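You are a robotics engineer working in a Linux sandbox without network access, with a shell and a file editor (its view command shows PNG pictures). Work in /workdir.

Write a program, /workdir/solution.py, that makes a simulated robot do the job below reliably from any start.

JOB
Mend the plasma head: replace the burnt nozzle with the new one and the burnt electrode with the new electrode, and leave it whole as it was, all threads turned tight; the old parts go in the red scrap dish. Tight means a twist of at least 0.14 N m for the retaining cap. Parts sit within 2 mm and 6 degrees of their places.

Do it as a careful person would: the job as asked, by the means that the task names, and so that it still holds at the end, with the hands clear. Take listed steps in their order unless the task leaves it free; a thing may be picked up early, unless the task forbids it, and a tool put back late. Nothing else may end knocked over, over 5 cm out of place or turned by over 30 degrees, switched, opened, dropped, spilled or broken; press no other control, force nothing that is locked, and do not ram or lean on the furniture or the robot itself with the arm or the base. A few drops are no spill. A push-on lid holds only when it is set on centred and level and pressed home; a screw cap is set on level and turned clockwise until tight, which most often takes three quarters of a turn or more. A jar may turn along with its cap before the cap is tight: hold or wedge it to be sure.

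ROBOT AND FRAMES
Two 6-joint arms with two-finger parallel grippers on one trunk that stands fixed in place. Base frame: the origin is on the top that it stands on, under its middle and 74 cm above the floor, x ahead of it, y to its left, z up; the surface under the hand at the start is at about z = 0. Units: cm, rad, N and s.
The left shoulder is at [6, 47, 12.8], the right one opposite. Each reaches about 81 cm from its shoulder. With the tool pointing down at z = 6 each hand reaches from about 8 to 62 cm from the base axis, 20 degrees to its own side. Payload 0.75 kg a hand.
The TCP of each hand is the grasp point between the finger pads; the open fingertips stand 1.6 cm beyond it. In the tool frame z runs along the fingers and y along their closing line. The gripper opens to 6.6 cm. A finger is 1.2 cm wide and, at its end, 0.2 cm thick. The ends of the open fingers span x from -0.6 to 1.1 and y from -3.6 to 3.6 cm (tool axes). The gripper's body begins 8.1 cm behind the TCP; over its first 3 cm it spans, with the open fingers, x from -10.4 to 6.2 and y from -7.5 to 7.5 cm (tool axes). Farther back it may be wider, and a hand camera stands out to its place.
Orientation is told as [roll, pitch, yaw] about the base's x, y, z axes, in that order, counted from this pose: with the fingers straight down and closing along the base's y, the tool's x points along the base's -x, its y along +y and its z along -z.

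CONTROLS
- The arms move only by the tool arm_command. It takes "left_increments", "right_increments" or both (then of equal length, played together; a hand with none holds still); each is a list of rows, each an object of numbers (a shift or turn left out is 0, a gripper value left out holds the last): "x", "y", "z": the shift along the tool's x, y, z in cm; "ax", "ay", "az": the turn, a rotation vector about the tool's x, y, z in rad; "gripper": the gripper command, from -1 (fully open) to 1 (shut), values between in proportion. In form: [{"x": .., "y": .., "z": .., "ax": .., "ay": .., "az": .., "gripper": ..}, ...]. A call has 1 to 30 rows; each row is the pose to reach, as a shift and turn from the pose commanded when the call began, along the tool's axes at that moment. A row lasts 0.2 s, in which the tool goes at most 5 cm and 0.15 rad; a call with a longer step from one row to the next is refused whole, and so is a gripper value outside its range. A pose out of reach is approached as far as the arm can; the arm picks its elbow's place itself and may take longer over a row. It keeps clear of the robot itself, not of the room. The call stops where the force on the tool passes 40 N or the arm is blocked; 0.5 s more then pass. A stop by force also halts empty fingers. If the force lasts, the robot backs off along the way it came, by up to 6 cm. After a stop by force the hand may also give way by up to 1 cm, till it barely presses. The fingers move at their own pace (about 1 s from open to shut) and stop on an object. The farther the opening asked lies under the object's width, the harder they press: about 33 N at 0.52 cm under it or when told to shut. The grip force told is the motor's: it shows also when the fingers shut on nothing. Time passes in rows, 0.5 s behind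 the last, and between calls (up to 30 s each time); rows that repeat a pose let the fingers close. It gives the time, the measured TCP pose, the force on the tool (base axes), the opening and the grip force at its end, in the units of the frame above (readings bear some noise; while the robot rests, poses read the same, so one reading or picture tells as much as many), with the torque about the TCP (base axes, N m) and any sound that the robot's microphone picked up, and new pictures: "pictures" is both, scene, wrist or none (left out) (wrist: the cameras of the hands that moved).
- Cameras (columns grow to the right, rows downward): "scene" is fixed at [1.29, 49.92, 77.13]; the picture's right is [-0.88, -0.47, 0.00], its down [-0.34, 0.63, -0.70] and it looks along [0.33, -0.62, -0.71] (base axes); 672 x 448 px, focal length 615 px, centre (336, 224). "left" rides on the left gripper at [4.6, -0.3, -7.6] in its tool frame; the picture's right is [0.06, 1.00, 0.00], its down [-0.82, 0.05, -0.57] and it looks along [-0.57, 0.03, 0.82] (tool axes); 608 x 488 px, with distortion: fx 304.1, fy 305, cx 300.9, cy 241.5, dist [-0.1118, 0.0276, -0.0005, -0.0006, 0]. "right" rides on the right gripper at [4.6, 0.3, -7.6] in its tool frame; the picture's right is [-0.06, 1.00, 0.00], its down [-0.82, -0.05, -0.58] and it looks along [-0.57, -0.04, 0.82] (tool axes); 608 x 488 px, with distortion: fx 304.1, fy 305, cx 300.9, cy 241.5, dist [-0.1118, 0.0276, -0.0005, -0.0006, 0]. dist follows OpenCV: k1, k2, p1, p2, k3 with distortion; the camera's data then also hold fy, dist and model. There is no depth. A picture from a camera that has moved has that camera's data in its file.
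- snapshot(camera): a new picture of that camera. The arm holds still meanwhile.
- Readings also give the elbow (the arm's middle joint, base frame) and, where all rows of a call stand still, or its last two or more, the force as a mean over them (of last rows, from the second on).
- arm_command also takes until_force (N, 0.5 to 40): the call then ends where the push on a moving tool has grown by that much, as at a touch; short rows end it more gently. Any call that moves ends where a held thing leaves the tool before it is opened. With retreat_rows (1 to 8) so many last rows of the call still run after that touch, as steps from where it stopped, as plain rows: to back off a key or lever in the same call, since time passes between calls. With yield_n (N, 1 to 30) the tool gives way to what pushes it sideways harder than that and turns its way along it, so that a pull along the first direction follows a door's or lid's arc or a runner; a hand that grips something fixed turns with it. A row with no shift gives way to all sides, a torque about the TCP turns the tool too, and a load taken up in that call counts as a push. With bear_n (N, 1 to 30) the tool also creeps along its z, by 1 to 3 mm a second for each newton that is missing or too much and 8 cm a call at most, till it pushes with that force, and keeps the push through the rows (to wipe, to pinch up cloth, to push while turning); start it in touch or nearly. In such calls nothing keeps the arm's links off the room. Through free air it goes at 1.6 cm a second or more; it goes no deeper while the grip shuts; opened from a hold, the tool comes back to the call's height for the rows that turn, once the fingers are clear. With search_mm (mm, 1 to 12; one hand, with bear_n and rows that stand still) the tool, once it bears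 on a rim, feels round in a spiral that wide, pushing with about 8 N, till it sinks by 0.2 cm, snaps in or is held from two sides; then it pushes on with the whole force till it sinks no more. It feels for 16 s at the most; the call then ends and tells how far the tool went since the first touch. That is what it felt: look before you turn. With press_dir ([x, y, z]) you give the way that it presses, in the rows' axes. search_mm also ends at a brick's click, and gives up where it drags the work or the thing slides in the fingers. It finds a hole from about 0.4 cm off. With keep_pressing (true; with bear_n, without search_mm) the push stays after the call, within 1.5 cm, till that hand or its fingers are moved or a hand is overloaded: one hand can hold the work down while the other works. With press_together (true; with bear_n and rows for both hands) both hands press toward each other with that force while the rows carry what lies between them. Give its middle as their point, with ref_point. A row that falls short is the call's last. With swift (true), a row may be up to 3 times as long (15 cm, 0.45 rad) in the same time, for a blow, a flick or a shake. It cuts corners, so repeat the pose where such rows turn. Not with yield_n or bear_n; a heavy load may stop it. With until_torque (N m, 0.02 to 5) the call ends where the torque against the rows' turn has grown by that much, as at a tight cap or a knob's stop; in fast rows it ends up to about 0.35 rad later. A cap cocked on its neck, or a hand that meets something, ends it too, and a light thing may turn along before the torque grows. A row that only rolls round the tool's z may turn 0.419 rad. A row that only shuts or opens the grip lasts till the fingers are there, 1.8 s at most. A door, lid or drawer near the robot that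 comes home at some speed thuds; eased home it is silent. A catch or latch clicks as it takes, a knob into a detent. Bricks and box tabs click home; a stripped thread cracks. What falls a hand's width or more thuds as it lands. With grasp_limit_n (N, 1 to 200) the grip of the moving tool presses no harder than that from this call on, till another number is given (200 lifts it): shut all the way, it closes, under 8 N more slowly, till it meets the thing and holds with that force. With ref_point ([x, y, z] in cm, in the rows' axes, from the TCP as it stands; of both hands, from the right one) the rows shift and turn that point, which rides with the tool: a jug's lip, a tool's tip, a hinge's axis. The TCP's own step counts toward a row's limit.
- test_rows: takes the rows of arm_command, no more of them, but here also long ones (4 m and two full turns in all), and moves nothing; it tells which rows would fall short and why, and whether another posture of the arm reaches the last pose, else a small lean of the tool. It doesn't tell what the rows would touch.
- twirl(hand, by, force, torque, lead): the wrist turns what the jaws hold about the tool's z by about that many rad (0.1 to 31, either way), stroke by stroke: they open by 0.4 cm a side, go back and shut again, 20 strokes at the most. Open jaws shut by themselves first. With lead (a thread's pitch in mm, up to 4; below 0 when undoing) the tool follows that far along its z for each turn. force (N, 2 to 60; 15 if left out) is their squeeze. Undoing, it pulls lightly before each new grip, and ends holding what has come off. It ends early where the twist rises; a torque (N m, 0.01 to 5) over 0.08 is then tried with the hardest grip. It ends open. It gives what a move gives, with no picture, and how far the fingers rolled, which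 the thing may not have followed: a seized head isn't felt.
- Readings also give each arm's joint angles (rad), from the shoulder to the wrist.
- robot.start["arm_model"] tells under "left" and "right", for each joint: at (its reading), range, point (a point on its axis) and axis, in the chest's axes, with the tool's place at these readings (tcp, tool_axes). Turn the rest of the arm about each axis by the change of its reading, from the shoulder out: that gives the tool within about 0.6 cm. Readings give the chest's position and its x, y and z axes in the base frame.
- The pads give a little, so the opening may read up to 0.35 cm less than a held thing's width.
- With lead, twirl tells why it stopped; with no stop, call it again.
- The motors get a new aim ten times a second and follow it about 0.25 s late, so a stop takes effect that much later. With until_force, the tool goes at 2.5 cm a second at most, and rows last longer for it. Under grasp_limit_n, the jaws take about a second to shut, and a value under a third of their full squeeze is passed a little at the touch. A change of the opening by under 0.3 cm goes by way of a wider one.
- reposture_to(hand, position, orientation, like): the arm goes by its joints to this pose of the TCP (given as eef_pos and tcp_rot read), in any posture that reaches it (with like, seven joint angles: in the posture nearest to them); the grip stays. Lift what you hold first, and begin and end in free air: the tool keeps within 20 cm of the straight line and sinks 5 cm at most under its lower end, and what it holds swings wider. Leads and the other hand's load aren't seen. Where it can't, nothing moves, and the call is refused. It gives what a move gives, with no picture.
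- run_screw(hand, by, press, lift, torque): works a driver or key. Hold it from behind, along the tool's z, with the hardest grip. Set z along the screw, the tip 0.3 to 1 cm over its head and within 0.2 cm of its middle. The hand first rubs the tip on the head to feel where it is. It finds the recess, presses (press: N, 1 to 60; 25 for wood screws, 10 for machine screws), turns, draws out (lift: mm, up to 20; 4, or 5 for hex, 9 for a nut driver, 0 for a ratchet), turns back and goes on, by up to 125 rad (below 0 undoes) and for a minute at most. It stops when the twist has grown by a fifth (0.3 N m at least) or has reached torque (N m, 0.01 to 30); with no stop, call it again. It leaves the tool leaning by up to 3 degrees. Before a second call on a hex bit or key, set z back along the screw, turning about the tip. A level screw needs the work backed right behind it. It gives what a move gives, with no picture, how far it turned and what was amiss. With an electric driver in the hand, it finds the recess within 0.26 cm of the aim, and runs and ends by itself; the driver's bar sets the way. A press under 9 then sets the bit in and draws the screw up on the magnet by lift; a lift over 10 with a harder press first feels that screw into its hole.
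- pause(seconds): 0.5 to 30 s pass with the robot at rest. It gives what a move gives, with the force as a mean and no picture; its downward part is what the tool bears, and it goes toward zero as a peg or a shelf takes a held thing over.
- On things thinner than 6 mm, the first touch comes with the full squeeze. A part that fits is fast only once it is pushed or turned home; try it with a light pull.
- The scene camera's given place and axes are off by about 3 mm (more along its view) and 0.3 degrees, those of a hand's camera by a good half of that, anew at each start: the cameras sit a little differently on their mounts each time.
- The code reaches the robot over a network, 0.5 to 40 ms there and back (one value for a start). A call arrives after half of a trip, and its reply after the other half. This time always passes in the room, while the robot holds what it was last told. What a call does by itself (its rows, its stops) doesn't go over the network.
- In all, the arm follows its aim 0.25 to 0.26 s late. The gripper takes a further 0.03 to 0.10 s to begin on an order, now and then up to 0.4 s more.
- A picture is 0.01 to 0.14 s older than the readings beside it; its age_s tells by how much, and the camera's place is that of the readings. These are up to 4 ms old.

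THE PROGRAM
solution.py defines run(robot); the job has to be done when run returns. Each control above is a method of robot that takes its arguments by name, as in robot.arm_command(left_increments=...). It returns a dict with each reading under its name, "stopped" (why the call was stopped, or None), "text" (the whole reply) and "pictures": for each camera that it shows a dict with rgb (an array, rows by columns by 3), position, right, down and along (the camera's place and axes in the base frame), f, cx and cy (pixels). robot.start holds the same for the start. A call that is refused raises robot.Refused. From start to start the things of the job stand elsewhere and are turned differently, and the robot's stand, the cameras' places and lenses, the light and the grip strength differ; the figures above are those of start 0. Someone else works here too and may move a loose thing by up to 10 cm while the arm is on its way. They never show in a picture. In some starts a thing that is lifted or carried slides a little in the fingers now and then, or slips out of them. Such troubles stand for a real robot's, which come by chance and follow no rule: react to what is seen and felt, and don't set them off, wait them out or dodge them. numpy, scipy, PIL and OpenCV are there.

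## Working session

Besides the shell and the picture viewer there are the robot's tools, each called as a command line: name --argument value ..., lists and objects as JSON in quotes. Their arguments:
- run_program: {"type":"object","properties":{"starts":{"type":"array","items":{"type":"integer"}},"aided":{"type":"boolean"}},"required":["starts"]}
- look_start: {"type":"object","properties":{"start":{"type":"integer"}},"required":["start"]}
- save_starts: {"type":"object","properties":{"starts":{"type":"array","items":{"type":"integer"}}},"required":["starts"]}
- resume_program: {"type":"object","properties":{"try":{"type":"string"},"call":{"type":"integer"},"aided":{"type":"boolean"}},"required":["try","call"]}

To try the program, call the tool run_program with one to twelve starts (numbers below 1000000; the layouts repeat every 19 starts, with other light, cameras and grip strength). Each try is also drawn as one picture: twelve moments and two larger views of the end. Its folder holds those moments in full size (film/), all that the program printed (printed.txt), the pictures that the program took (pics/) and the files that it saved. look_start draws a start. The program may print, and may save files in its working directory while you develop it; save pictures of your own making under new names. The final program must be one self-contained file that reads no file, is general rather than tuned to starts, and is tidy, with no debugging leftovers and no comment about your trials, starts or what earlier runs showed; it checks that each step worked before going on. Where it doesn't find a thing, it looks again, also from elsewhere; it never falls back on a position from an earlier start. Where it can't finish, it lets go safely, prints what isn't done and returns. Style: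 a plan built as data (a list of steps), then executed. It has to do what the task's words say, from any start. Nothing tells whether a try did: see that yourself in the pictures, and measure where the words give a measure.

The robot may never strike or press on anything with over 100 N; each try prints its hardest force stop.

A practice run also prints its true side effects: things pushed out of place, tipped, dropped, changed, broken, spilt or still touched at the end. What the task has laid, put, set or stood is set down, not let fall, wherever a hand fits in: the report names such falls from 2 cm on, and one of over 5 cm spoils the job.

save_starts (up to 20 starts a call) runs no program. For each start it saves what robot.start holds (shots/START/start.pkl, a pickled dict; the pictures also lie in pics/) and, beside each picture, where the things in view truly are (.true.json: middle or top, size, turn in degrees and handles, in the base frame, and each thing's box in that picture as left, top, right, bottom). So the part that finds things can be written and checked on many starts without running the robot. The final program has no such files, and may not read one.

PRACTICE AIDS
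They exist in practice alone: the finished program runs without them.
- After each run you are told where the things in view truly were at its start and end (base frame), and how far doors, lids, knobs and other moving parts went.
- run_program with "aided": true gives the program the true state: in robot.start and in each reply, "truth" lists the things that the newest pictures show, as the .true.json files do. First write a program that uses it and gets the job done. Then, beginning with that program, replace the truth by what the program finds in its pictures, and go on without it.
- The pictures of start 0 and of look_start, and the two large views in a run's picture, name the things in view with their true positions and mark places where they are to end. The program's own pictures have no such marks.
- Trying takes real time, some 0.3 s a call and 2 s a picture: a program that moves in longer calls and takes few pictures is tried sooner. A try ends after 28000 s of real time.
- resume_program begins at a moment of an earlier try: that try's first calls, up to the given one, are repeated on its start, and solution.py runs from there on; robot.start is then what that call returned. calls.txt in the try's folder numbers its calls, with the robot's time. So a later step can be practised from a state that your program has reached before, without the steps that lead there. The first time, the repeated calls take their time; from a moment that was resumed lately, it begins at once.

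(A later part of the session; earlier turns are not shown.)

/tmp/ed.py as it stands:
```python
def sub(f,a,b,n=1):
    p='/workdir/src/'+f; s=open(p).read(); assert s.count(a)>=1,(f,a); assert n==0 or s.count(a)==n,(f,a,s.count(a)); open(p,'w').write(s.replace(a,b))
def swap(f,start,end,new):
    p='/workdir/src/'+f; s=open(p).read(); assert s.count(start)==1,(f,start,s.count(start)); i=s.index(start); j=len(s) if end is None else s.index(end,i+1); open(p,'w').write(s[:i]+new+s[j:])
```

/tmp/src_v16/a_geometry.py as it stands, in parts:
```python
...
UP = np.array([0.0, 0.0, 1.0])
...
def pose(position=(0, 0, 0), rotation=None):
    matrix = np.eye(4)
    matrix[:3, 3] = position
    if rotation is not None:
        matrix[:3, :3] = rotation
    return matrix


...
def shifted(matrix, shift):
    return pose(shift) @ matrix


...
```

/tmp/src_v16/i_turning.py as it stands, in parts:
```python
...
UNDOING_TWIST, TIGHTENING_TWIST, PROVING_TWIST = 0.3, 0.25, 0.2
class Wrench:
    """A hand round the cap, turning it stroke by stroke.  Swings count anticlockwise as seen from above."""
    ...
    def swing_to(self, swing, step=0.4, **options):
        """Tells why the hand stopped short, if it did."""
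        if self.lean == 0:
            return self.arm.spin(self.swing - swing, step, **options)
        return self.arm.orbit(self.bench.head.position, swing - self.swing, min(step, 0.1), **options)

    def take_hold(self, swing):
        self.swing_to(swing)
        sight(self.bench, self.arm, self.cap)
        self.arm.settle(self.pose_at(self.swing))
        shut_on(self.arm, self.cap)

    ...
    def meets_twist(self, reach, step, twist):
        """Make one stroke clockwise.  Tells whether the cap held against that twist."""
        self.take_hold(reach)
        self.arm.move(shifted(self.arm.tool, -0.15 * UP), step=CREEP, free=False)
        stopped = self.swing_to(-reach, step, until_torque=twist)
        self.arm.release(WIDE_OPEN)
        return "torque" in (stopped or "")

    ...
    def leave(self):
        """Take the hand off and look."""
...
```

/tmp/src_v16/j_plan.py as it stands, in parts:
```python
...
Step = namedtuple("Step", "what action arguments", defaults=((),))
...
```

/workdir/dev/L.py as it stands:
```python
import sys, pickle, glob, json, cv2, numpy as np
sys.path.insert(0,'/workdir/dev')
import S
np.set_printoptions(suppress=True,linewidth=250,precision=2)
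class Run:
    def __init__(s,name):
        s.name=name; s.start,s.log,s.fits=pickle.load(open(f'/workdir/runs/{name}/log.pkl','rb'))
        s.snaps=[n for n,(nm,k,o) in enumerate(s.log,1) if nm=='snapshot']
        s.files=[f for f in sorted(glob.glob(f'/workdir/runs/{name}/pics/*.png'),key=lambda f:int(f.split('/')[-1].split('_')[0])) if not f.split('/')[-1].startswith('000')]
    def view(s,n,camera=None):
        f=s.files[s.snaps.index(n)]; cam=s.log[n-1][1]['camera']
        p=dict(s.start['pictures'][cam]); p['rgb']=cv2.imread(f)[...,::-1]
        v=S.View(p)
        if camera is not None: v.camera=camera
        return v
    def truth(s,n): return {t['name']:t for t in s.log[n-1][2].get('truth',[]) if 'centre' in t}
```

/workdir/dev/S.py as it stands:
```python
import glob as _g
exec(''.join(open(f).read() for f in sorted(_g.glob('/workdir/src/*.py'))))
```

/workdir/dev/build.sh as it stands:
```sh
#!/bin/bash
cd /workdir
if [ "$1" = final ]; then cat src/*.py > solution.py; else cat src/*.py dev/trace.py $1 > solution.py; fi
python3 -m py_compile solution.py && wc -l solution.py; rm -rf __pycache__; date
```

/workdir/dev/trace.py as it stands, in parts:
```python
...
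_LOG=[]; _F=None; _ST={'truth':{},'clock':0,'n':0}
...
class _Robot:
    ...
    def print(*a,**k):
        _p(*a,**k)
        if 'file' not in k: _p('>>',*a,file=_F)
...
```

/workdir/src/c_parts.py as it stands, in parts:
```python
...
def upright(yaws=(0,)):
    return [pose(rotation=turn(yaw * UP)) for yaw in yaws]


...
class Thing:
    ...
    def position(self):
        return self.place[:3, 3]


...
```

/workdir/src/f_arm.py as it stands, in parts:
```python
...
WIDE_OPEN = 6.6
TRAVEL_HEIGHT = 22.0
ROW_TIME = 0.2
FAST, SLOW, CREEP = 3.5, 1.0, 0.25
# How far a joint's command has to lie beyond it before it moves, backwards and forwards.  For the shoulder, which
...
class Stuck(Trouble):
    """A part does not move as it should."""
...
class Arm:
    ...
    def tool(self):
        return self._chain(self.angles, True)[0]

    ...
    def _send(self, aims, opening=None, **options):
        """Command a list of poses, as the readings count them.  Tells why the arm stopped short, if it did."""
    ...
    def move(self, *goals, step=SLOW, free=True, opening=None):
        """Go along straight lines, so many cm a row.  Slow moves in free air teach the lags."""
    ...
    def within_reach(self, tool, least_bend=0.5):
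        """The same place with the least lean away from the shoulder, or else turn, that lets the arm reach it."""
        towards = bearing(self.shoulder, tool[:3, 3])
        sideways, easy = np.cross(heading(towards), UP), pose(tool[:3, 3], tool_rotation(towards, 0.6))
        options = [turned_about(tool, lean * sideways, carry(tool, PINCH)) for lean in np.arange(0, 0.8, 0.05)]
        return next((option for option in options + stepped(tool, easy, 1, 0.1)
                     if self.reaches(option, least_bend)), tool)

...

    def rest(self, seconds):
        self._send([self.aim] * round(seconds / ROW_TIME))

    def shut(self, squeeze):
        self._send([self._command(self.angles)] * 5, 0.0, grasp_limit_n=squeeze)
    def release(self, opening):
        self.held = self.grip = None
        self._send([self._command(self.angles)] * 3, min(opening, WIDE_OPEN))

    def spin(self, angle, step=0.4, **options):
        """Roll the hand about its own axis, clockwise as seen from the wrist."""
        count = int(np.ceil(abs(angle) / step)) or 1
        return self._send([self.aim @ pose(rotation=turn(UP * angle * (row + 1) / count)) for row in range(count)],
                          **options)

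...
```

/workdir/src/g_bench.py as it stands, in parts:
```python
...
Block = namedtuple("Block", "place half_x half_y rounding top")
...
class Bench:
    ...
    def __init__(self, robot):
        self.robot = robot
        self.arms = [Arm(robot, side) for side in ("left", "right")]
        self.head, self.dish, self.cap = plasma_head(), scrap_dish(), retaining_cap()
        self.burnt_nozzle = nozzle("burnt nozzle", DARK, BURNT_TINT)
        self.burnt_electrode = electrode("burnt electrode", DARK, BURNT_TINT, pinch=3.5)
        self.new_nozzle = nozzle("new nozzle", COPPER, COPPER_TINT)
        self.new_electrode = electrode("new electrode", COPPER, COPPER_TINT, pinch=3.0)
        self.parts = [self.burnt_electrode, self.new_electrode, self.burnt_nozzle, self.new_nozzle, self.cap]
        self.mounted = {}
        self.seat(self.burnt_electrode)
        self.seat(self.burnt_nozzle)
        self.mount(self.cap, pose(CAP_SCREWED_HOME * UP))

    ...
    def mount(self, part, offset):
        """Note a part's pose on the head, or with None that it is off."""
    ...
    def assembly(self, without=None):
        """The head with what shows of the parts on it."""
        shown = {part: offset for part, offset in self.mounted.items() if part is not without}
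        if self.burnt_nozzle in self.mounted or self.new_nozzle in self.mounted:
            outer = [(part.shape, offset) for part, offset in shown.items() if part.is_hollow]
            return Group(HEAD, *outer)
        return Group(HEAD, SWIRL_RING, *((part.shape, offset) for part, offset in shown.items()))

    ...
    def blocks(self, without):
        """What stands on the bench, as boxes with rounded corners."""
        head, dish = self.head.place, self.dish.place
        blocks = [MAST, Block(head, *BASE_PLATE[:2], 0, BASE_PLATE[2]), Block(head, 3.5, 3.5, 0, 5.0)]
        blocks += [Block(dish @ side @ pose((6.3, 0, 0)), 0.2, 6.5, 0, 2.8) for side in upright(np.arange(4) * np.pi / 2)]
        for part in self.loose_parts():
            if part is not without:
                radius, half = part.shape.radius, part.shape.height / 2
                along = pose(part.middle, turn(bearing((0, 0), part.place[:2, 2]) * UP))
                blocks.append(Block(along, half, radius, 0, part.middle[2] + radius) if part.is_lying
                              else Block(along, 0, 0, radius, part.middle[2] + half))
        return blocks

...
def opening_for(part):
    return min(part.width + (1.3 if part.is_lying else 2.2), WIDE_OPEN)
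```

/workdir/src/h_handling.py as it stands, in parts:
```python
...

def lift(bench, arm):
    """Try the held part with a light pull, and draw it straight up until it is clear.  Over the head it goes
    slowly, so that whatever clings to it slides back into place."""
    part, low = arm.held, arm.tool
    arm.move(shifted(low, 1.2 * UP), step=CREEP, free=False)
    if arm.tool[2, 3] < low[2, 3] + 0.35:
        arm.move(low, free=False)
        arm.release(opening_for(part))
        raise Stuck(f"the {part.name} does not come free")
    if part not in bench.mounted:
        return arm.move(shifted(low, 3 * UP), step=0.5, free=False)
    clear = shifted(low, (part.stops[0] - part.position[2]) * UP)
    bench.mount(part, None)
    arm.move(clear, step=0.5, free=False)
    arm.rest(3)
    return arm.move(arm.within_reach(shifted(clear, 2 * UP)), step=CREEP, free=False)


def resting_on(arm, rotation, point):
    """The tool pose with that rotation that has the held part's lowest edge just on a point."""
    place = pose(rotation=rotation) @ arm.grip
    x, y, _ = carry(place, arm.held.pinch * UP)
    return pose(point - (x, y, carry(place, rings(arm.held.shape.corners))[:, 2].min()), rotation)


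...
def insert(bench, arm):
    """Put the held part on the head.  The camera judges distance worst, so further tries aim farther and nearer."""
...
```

```bash
cd /workdir && grep -v "fit \|mounted" runs/021_start47/trace.txt | sed -n '/screw the cap tight/,$p' | tail -62 | cut -c1-250 | head -44; python3 - <<'E'
import sys; sys.path.insert(0,'/workdir/dev')
from L import *
r=Run('021_start47')
for n in range(255,len(r.log)+1):
    T=r.truth(n).get('retaining cap'); name,k,o=r.log[n-1]
    if name=='arm_command': 
        h='left' if 'left_increments' in k else 'right'
        print(n,T and T.get('yaw'),o[h+'_ft_torque'][2],o[h+'_joint angles'][-1],o[h+'_gripper_width'],end=' | ')
E
```

```text
226 t323 r n1 move<meets_twist<tighten<tighten_cap [24.31 -1.86 12.86] F [3.2, 8.0, 15.6] Tz -0.02 w 4.77
227 t329 r n29 spin<swing_to<meets_twist<tighten [24.31 -1.86 12.69] F [0.8, 0.9, 5.4] Tz 0.06 w 4.79
228 t330 r n3 release<meets_twist<tighten<tighten_cap [24.23 -1.83 12.67] F [2.3, 4.8, 0.6] Tz 0.02 w 6.59
229 t334 r n13 spin<swing_to<take_hold<meets_twist [24.26 -1.88 12.71] F [0.0, -0.4, -1.9] Tz -0.03 w 6.59
230 snapshot right rc[24.2,-1.7,12.3]/0
231 t334 r n1 move<settle<take_hold<meets_twist [24.23 -1.85 12.94] F [-3.9, -9.3, -4.6] Tz 0.02 w 6.59
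232 t335 r n1 move<settle<take_hold<meets_twist [24.29 -1.94 12.75] F [5.1, 10.4, 3.1] Tz -0.01 w 6.59
233 t337 r n5 shut<shut_on<take_hold<meets_twist [24.26 -1.93 12.69] F [0.0, 2.6, 0.9] Tz 0.01 w 4.86
234 t337 r n1 move<meets_twist<tighten<tighten_cap [24.26 -1.94 12.69] F [2.4, 6.9, 15.1] Tz 0.0 w 4.86
235 t342 r n29 spin<swing_to<meets_twist<tighten [24.37 -1.88 12.55] F [0.0, 2.7, 1.3] Tz -0.27 w 4.79 stopped in row 20 (right hand): the torque grew by the amount asked; the commanded pose is now the measured one
236 t343 r n3 release<meets_twist<tighten<tighten_cap [24.42 -1.89 12.58] F [2.4, 4.9, -1.7] Tz 0.02 w 6.56
237 t344 r n3 spin<swing_to<take_hold<meets_twist [24.42 -1.81 12.7 ] F [2.8, 6.4, -1.5] Tz -0.01 w 6.56
238 snapshot right 
240 t346 r n1 move<settle<take_hold<meets_twist [24.31 -1.8  12.61] F [-5.5, -14.9, -4.0] Tz 0.02 w 6.56
241 t348 r n5 shut<shut_on<take_hold<meets_twist [24.29 -1.8  12.62] F [0.3, 0.0, 0.0] Tz 0.02 w 4.78
242 t348 r n1 move<meets_twist<tighten<tighten_cap [24.29 -1.81 12.61] F [4.0, 9.8, 14.8] Tz -0.01 w 4.78
243 t349 r n14 spin<swing_to<meets_twist<tighten [24.29 -1.8  12.61] F [3.4, 6.3, 3.9] Tz -0.24 w 4.78 stopped in row 3 (right hand): the torque grew by the amount asked; the commanded pose is now the measured one
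244 t350 r n3 release<meets_twist<tighten<tighten_cap [24.32 -1.74 12.72] F [2.3, 4.5, -2.4] Tz -0.03 w 6.55
245 t351 r n1 spin<swing_to<leave<tighten_cap [24.33 -1.71 12.78] F [-2.6, -4.4, -5.8] Tz 0.0 w 6.55
246 t353 r n4 move<leave<tighten_cap<carry_out [24.34 -1.8  17.85] F [-1.7, -2.4, -6.7] Tz 0.0 w 6.55
247 snapshot right 
   seated retaining cap True [ 0.04 -0.   10.06] tilt 0.6 leave<tighten_cap
249 t354 r n1 move<travel<approach<__init__ [24.55 -1.63 19.34] F [-7.3, -15.4, -6.8] Tz 0.01 w 6.55
250 snapshot right 
251 t356 r n5 move<settle<__init__<_measure [24.25 -1.85 15.37] F [7.1, 16.5, 3.2] Tz 0.04 w 6.55
252 snapshot right 
253 t358 r n3 move<settle<__init__<_measure [24.28 -1.86 12.63] F [0.9, 4.2, 5.1] Tz -0.01 w 6.55
254 t358 r n1 spin<swing_to<take_hold<_measure [24.3  -1.89 12.58] F [0.7, 3.5, 4.3] Tz 0.0 w 6.55
255 snapshot right 
256 t359 r n1 move<settle<take_hold<_measure [24.32 -1.86 12.54] F [-6.1, -14.2, -3.6] Tz 0.01 w 6.55
257 t360 r n1 move<settle<take_hold<_measure [24.38 -1.84 12.65] F [0.1, -0.8, -6.5] Tz 0.0 w 6.55
258 t362 r n5 shut<shut_on<take_hold<_measure [24.38 -1.82 12.71] F [1.3, 2.2, 0.0] Tz -0.02 w 4.8
259 t362 r n1 spin<_measure<carry_out<<module> [24.38 -1.82 12.71] F [-1.2, -4.6, -0.8] Tz 0.26 w 4.8
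260 t363 r n1 spin<_measure<carry_out<<module> [24.38 -1.83 12.72] F [-1.9, -5.8, -0.3] Tz 0.24 w 4.79
261 t364 r n1 spin<_measure<carry_out<<module> [24.38 -1.83 12.72] F [0.9, 3.4, 0.5] Tz 0.27 w 4.78
262 t365 r n1 spin<_measure<carry_out<<module> [24.38 -1.82 12.72] F [-0.3, -2.1, -0.1] Tz 0.34 w 4.77
263 t366 r n3 release<_measure<carry_out<<module> [24.35 -1.8  12.73] F [-0.9, -2.3, -2.3] Tz -0.03 w 6.57
>> tighter 0.26:None 0.24:None 0.27:None 0.34:None head None
264 t367 r n1 spin<swing_to<take_hold<_measure [24.35 -1.84 12.76] F [-5.2, -10.8, -5.5] Tz -0.01 w 6.57
265 snapshot right 
266 t368 r n1 move<settle<take_hold<_measure [24.37 -1.81 12.8 ] F [3.8, 10.2, 1.2] Tz 0.01 w 6.57
267 t370 r n5 shut<shut_on<take_hold<_measure [24.35 -1.8  12.81] F [-2.2, -5.1, 0.5] Tz -0.03 w 4.82
268 t370 r n1 spin<_measure<carry_out<<module> [24.35 -1.8  12.81] F [-2.3, -7.1, -2.2] Tz -0.23 w 4.82
269 t371 r n1 spin<_measure<carry_out<<module> [24.35 -1.8  12.81] F [-2.8, -7.8, -1.6] Tz -0.25 w 4.82
256 -14.0 0.01 -0.077 6.55 | 257 -14.0 0.0 -0.077 6.55 | 258 -14.0 -0.02 -0.077 4.8 | 259 -14.0 0.26 -0.075 4.8 | 260 -14.0 0.24 -0.054 4.79 | 261 -14.0 0.27 -0.042 4.78 | 262 -15.0 0.34 -0.019 4.77 | 263 -15.0 -0.03 -0.016 6.57 | 264 -15.0 -0.01 -0.077 6.57 | 266 -15.0 0.01 -0.079 6.57 | 267 -15.0 -0.03 -0.077 4.82 | 268 -15.0 -0.23 -0.079 4.82 | 269 -14.0 -0.25 -0.091 4.82 | 270 -13.0 -0.26 -0.113 4.82 | 271 -12.0 -0.27 -0.136 4.82 | 272 -11.0 -0.29 -0.155 4.82 | 273 -10.0 -0.3 -0.171 4.82 | 274 -8.0 -0.27 -0.201 4.82 | 275 -7.0 -0.23 -0.216 4.82 | 276 -6.0 -0.23 -0.237 4.82 | 277 -6.0 0.06 -0.244 6.62 | 278 -6.0 0.04 -0.077 6.62 | 279 -6.0 -0.06 -0.082 6.62 | 281 -6.0 -0.02 -0.405 6.62 | 
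```

```bash
cd /workdir && cat > dev/x_curve.py <<'E'

_plan2 = make_plan
def _measure(bench):
    w = Wrench(bench); arm = w.arm
    def state():
        o = _LOG[-1][2]; T = {t['name']: t for t in o.get('truth', []) if 'centre' in t}
        return '%.2f@%s' % (o[arm.side + '_ft_torque'][2], T['retaining cap'].get('yaw')), o[arm.side + '_ft_torque'][2], T['plasma head'].get('yaw')
    w.swing_to(0.0); out = []
    for way in (1, 1, 1, 1, -1, -1, -1, -1, -1):
        arm.spin(way * 0.04); out.append('%.2f' % state()[1])
    print('free', *out)
    w.take_hold(0.0); print('begin', state())
    for way, name, n in ((-1, 'looser', 22), (1, 'tighter', 36)):
        out = []
        for k in range(n):
            arm.spin(way * 0.05); s = state(); out.append(s[0])
            if abs(s[1]) > 0.48: break
        print(name, *out, 'head', s[2])
    arm.release(WIDE_OPEN); w.take_hold(0.0)
    arm.spin(-0.8, 0.1); arm.release(WIDE_OPEN); print('eased', state())
    for args in ((w.reach, 0.18, TIGHTENING_TWIST), (0.4, 0.06, PROVING_TWIST), (0.4, 0.06, PROVING_TWIST), (0.4, 0.03, 0.3)):
        print(args, w.meets_twist(*args), state())
    w.leave()
def make_plan(bench):
    p = _plan2(bench)
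    return p[:1] + [Step('measure', _measure)] + p[-1:]
E
dev/build.sh dev/x_curve.py
```

```text
1867 solution.py
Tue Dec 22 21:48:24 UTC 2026
```

run_program --starts '[47,45]' --aided true

```text
start 47: the program ran to its end; ended at 110 s after 118 calls; force stops 0; side effects: none; picture: runs/022_start47/film.png
truly, at the start (base frame, cm): plasma head middle [24.2, -1.7, 5.6], turned -73.0 degrees; new electrode middle [27.0, -28.4, 2.8], turned -28.0 degrees; new nozzle middle [37.6, -23.3, 2.5], turned -71.0 degrees; retaining cap middle [24.2, -1.7, 12.3], turned -73.0 degrees; burnt nozzle middle [24.2, -1.7, 13.9], turned -73.0 degrees; red scrap dish top [33.8, 21.3, 0.4], turned -116.0 degrees; red scrap dish middle [33.8, 21.3, 1.4], turned -116.0 degrees; green spares tray middle [34.1, -27.8, 1.2], turned -115.0 degrees; head leaflet middle [59.0, -2.6, 13.3], turned -93.0 degrees; die spring middle [12.0, 3.0, 1.1], turned -85.0 degrees; insulating bush middle [22.0, 39.0, 1.3], turned -94.0 degrees
truly, at the end (base frame, cm): plasma head middle [24.2, -1.7, 5.6], turned -73.0 degrees; new electrode middle [27.0, -28.4, 2.8], turned -28.0 degrees; new nozzle middle [37.6, -23.3, 2.5], turned -71.0 degrees; retaining cap middle [24.2, -1.7, 12.3], turned -73.0 degrees; burnt nozzle middle [24.2, -1.7, 13.9], turned -73.0 degrees; red scrap dish top [33.8, 21.3, 0.4], turned -116.0 degrees; insulating bush middle [22.0, 39.0, 1.3], turned -94.0 degrees; green spares tray middle [34.1, -27.8, 1.2], turned -115.0 degrees; red scrap dish middle [33.8, 21.3, 1.4], turned -116.0 degrees
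free -0.02 0.00 0.06 0.02 -0.03 -0.01 -0.04 -0.03 -0.02
begin ('0.00@-73.0', 0.0, -73.0)
looser -0.30@-73.0 -0.26@-70.0 -0.28@-68.0 -0.26@-65.0 -0.23@-61.0 -0.23@-59.0 -0.15@-56.0 -0.09@-53.0 -0.10@-50.0 -0.15@-47.0 -0.01@-44.0 -0.06@-41.0 -0.03@-38.0 -0.08@-36.0 -0.06@-33.0 -0.02@-30.0 -0.07@-27.0 -0.02@-24.0 -0.02@-21.0 -0.04@-18.0 -0.06@-15.0 -0.06@-12.0 head -73.0
tighter 0.02@-14.0 0.07@-17.0 0.07@-20.0 0.07@-23.0 0.05@-26.0 0.05@-29.0 0.04@-32.0 0.05@-34.0 0.08@-37.0 0.03@-40.0 0.05@-43.0 0.07@-46.0 0.09@-49.0 0.11@-51.0 0.16@-54.0 0.19@-57.0 0.19@-60.0 0.24@-62.0 0.27@-65.0 0.28@-68.0 0.27@-71.0 0.45@-73.0 0.60@-73.0 head -73.0
eased ('0.00@-31.0', 0.0, -73.0)
(2.6, 0.18, 0.25) True ('0.01@-69.0', 0.01, -73.0)
(0.4, 0.06, 0.2) True ('0.01@-72.0', 0.01, -73.0)
(0.4, 0.06, 0.2) True ('0.01@-72.0', 0.01, -73.0)
(0.4, 0.03, 0.3) True ('-0.01@-73.0', -0.01, -73.0)
The head is mended.

start 45: the program ran to its end; ended at 114 s after 118 calls; force stops 0; side effects: none; picture: runs/022_start45/film.png
truly, at the start (base frame, cm): plasma head middle [35.4, 7.9, 5.6], turned -146.0 degrees; new electrode middle [37.8, -17.2, 2.8], turned 6.0 degrees; new nozzle middle [28.1, -18.5, 2.5], turned -138.0 degrees; retaining cap middle [35.4, 7.9, 12.3], turned -146.0 degrees; burnt nozzle middle [35.4, 7.9, 13.9], turned -146.0 degrees; red scrap dish top [24.0, 27.0, 0.4], turned -95.0 degrees; green spares tray middle [34.9, -14.4, 1.2], turned -122.0 degrees; red scrap dish middle [24.0, 27.0, 1.4], turned -95.0 degrees; die spring middle [12.0, 13.0, 1.1], turned -85.0 degrees; head leaflet middle [59.6, 14.5, 13.3], turned -89.0 degrees; insulating bush middle [22.0, 49.0, 1.3], turned -94.0 degrees
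truly, at the end (base frame, cm): plasma head middle [35.4, 7.9, 5.6], turned -146.0 degrees; new electrode middle [37.8, -17.2, 2.8], turned 6.0 degrees; new nozzle middle [28.1, -18.5, 2.5], turned -138.0 degrees; retaining cap middle [35.4, 7.9, 12.3], turned -146.0 degrees; burnt nozzle middle [35.4, 7.9, 13.9], turned -146.0 degrees; red scrap dish top [24.0, 27.0, 0.4], turned -95.0 degrees; insulating bush middle [22.0, 49.0, 1.3], turned -94.0 degrees; red scrap dish middle [24.0, 27.0, 1.4], turned -95.0 degrees; green spares tray middle [34.9, -14.4, 1.2], turned -122.0 degrees; head leaflet middle [59.6, 14.5, 13.3], turned -89.0 degrees; die spring middle [12.0, 13.0, 1.1], turned -85.0 degrees
free 0.04 0.05 0.00 0.03 -0.02 -0.02 -0.04 -0.05 -0.06
begin ('-0.02@-146.0', -0.02, -146.0)
looser -0.17@-146.0 -0.27@-146.0 -0.28@-143.0 -0.29@-140.0 -0.27@-137.0 -0.25@-134.0 -0.20@-131.0 -0.17@-128.0 -0.17@-125.0 -0.11@-122.0 -0.11@-119.0 -0.02@-116.0 -0.07@-113.0 -0.05@-111.0 -0.04@-108.0 -0.03@-105.0 -0.05@-102.0 -0.05@-99.0 -0.07@-96.0 -0.05@-93.0 -0.03@-91.0 -0.04@-88.0 head -146.0
tighter 0.06@-90.0 0.04@-92.0 0.07@-95.0 0.08@-98.0 0.03@-101.0 0.04@-104.0 0.05@-107.0 0.07@-110.0 0.05@-113.0 0.08@-116.0 0.09@-118.0 0.11@-121.0 0.15@-124.0 0.15@-126.0 0.17@-129.0 0.14@-132.0 0.22@-135.0 0.28@-137.0 0.31@-140.0 0.32@-143.0 0.43@-146.0 0.66@-146.0 head -146.0
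eased ('-0.02@-106.0', -0.02, -146.0)
(2.6, 0.18, 0.25) True ('-0.04@-145.0', -0.04, -146.0)
(0.4, 0.06, 0.2) True ('-0.01@-145.0', -0.01, -146.0)
(0.4, 0.06, 0.2) True ('-0.05@-144.0', -0.05, -146.0)
(0.4, 0.03, 0.3) True ('-0.06@-146.0', -0.06, -146.0)
The head is mended.
```

```bash
cd /workdir && grep -n -B14 -A12 ">> Trying" runs/021_start47/trace.txt | cut -c1-200; python3 - <<'E'
import sys; sys.path.insert(0,'/workdir/dev')
from L import *
r=Run('021_start46'); old=None
for n in range(1,len(r.log)+1):
    T=r.truth(n).get('plasma head')
    if T and (T['centre'],T['yaw'])!=old: old=(T['centre'],T['yaw']); print(n,old,end='; ')
E
```

```text
138- 85 t136 l n16 move<travel<bring<scrap [35.62 20.9  14.81] F [1.9, -1.5, 3.7] Tz -0.01 w 2.42
139- 86 snapshot left bn[35.8,21.2,13.3]/0
140-      fit see_loose<scrap<carry_out 0.90/63 at [33.52 21.13 -0.42] tilt 0.2 moved [ 0. -0. -0.]
141- 87 t140 l n13 move<travel<bring<scrap [35.55 19.01  7.7 ] F [1.6, -1.7, 3.8] Tz -0.02 w 2.42
142- 88 snapshot left bn[35.7,19.3,6.2]/0
143-      fit see_loose<scrap<carry_out 0.90/52 at [33.59 21.13 -0.37] tilt 0.4 moved [ 0.06 -0.    0.05]
144- 89 t142 l n4 move<settle<set_down<scrap [35.7  19.17  4.65] F [1.7, -2.2, 3.4] Tz 0.02 w 2.42
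145- 90 t142 l n2 move<set_down<scrap<carry_out [35.64 19.22  4.09] F [2.7, -1.1, 4.2] Tz 0.01 w 2.42
146- 91 t143 l n2 move<set_down<scrap<carry_out [35.73 19.15  3.92] F [-7.5, 7.1, 2.5] Tz -0.04 w 2.42
147- 92 t144 l n2 move<set_down<scrap<carry_out [35.84 19.03  3.82] F [0.0, 1.0, 9.3] Tz -0.01 w 2.42
148- 93 t145 l n3 release<let_go<set_down<scrap [35.85 19.03  3.84] F [1.3, -1.5, -1.8] Tz -0.01 w 4.73
149- 94 t147 l n5 move<let_go<set_down<scrap [35.86 19.    8.12] F [-0.6, 0.2, -5.5] Tz 0.01 w 4.73
150- 95 snapshot left bn[35.9,19.3,2.4]/0
151-      fit see_loose<scrap<carry_out 0.44/68 at [35.72 19.15  0.04] tilt 0.1 moved [ 0.08 -0.06  0.  ]
152:>> Trying to put the burnt nozzle in the dish: the burnt nozzle is not where it was.
153- 96 t148 l n3 release<withdraw<recover<carry_out [35.88 19.    8.15] F [0.1, 0.2, -0.5] Tz -0.03 w 6.6
154- 97 t150 l n5 move<withdraw<recover<carry_out [35.91 18.93 12.07] F [-1.0, 0.0, -5.5] Tz 0.04 w 6.6
155- 98 t152 l n8 move<travel<stand_off<_look_round [32.83 22.07 23.74] F [1.2, -0.4, -5.1] Tz -0.03 w 6.6
156- 99 snapshot left 
157-      spot burnt nozzle 0.75/117 middle [35.24 19.02  2.07] axis [0. 0. 1.] TRUE ([35.9, 19.3, 2.4], 0, -52.0) 0.9s
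158-== put the burnt nozzle in the dish
159-== put the burnt electrode in the dish
160-100 t156 l n12 move<travel<approach<pick_up [23.96 -2.12 20.35] F [7.5, -19.1, 5.3] Tz -0.01 w 3.49
161-101 snapshot left be[24.2,-1.7,12.3]/0
162-      fit fitted<_rough_head<see_head 0.77/366 at [23.88 -1.81 -0.04] tilt 0.0 moved [ 0.05  0.04 -0.04]
163-      fit see_head<sight 0.90/292 at [23.87 -1.84 -0.1 ] tilt 0.2 moved [ 0.01  0.03 -0.06]
164-      fit fitted<see_mounted<_sm 0.46/48 at [23.89 -1.78 10.05] tilt 0.5 moved [-0.01 -0.01  0.05]
1 ([37.9, -2.5, 5.6], -96.0); 39 ([37.9, -2.7, 5.6], -97.0); 278 ([38.0, -2.9, 5.6], -98.0); 
```

```bash
cd /workdir && dev/build.sh final && awk 'length>120{print FILENAME": "FNR": "length}' solution.py && python3 - <<'E'
import ast,re,collections
s=open('/workdir/solution.py').read(); t=ast.parse(s)
words=collections.Counter(re.findall(r'[A-Za-z_]\w*',s))
defs=set()
for n in ast.walk(t):
    if isinstance(n,(ast.FunctionDef,ast.ClassDef)): defs.add(n.name)
    if isinstance(n,ast.Name) and isinstance(n.ctx,ast.Store): defs.add(n.id)
    if isinstance(n,ast.Attribute) and isinstance(n.ctx,ast.Store): defs.add(n.attr)
    if isinstance(n,ast.arg): defs.add(n.arg)
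    if isinstance(n,ast.alias): defs.add(n.asname or n.name)
print([d for d in defs if words[d]<2])
for f in ast.walk(t):
    if isinstance(f,ast.FunctionDef):
        loads={n.id for n in ast.walk(f) if isinstance(n,ast.Name) and isinstance(n.ctx,ast.Load)}
        st={n.id for n in ast.walk(f) if isinstance(n,ast.Name) and isinstance(n.ctx,ast.Store)}|{a.arg for a in f.args.args}
        u=st-loads-{'_','self'}
        if u: print(f.name,u)
E
grep -n "^\s*#" solution.py | grep -v "# ---"; grep -n -B3 "^# ----" solution.py | grep -c . 
```

```text
1761 solution.py
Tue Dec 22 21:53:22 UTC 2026
solution.py: 1200: 122
['run']
edges {'eye'}
113:# Each finish is the mix of red, green, blue and orange in which it stands out from what lies around it.
114:# Orange is the lesser of two mixes, of which one fades towards yellow and the other towards red.
674:# How far a joint's command has to lie beyond it before it moves, backwards and forwards.  For the shoulder, which
675:# bears the arm, this grows with each cm that the wrist is out.
720:    # Kinematics
766:    # Readings
794:    # Moves
1044:    # Looking from afar
1103:    # Looking from close by
1194:    # Room
1523:# The tool's lean and how far it may swing to either side: upright where the arm reaches that far.
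59
```

```bash
cd /workdir && python3 - <<'E'
import sys; sys.path.insert(0,'/tmp')
from ed import *
sub('f_arm.py','''    def rest(self, seconds):
        self._send([self.aim] * round(seconds / ROW_TIME))

''','')
sub('f_arm.py','ROW_TIME = 0.2\n','')
swap('h_handling.py','def lift(bench, arm):','def resting_on','''def lift(bench, arm):
    """Try the held part with a light pull, and draw it straight up until it is clear.  A nozzle goes higher,
    so that a swirl ring wedged in it comes loose at the electrode's tip and slides back."""
    part, low = arm.held, arm.tool
    arm.move(shifted(low, 1.2 * UP), step=CREEP, free=False)
    if arm.tool[2, 3] < low[2, 3] + 0.35:
        arm.move(low, free=False)
        arm.release(opening_for(part))
        raise Stuck(f"the {part.name} does not come free")
    path = [shifted(low, (part.stops[0] - part.position[2] if part in bench.mounted else 3.0) * UP)]
    if part in bench.mounted and part in bench.nozzles:
        path.append(arm.within_reach(shifted(path[0], 2 * UP)))
    bench.mount(part, None)
    arm.move(*path, step=0.5, free=False)


''')
sub('g_bench.py','''        self.parts = [self.burnt_electrode, self.new_electrode, self.burnt_nozzle, self.new_nozzle, self.cap]
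''','''        self.nozzles = [self.burnt_nozzle, self.new_nozzle]
        self.parts = [self.burnt_electrode, self.new_electrode, *self.nozzles, self.cap]
''')
sub('g_bench.py','if self.burnt_nozzle in self.mounted or self.new_nozzle in self.mounted:','if any(part in self.mounted for part in self.nozzles):')
sub('g_bench.py','''        blocks += [Block(dish @ side @ pose((6.3, 0, 0)), 0.2, 6.5, 0, 2.8) for side in upright(np.arange(4) * np.pi / 2)]
''','''        for side in upright(np.arange(4) * np.pi / 2):
            blocks.append(Block(dish @ side @ pose((6.3, 0, 0)), 0.2, 6.5, 0, 2.8))
''')
E
dev/build.sh
cat > dev/sum.py <<'E'
import sys,os,re; sys.path.insert(0,'/workdir/dev')
from L import *
for name in sorted(os.path.basename(p) for pat in sys.argv[1:] for p in glob.glob('/workdir/runs/'+pat+'_*')):
    if not os.path.exists(f'/workdir/runs/{name}/log.pkl'): continue
    r=Run(name); last={}; first={}
    for n in range(1,len(r.log)+1):
        for k,t in r.truth(n).items(): last[k]=t; first.setdefault(k,t)
    h=np.array(last['plasma head']['centre']); out=[]
    for k in ('swirl ring','new electrode','new nozzle','retaining cap'):
        c=np.array(last[k]['centre']) if k in last else h*np.nan; out.append('%.1f/%.1f/%d'%(np.hypot(*(c-h)[:2]),c[2],last[k]['tilt'] if k in last else -1))
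    print(name[4:],*out,'head moved %.1f %+d'%(np.hypot(*(h-first['plasma head']['centre'])[:2]),last['plasma head']['yaw']-first['plasma head']['yaw']),'cap %+d'%((last['retaining cap']['yaw']-last['plasma head']['yaw']+180)%360-180))
E
python3 dev/sum.py 020
```

```text
1837 solution.py
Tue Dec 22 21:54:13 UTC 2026
start24 0.0/11.4/0 0.0/12.3/0 0.0/13.9/0 0.0/12.3/0 head moved 0.0 +0 cap -170
start26 0.0/11.4/0 0.1/12.3/0 0.0/13.9/0 0.0/12.3/0 head moved 0.0 +0 cap +45
start31 0.1/11.4/0 0.1/12.3/0 0.1/13.9/0 0.0/12.3/0 head moved 0.0 +0 cap +59
start32 0.0/11.4/0 0.1/12.3/0 0.0/13.9/0 0.0/12.3/0 head moved 0.0 +0 cap +56
start38 0.0/11.4/0 0.1/12.3/0 0.0/13.9/0 0.0/12.3/0 head moved 0.0 +0 cap +62
start39 0.0/11.4/0 0.1/12.3/0 0.0/13.9/0 0.0/12.3/0 head moved 0.0 +0 cap +60
start40 0.0/11.4/0 0.0/12.3/0 0.0/13.9/0 0.0/12.3/0 head moved 0.0 +0 cap +61
start41 0.0/11.4/0 0.0/12.3/0 0.0/13.9/0 0.0/12.3/0 head moved 0.0 +0 cap +43
start42 0.1/11.4/0 0.1/12.3/0 0.1/13.9/0 0.0/12.3/0 head moved 0.0 +0 cap +60
start43 0.0/11.4/0 0.1/12.3/0 0.0/13.9/0 0.0/12.3/0 head moved 0.1 +1 cap +57
start44 0.0/11.4/0 0.0/12.3/0 0.0/13.9/0 0.0/12.3/0 head moved 0.0 +0 cap +59
start45 0.0/11.4/0 0.1/12.3/0 0.0/13.9/0 0.0/12.3/0 head moved 0.0 +0 cap +59
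```

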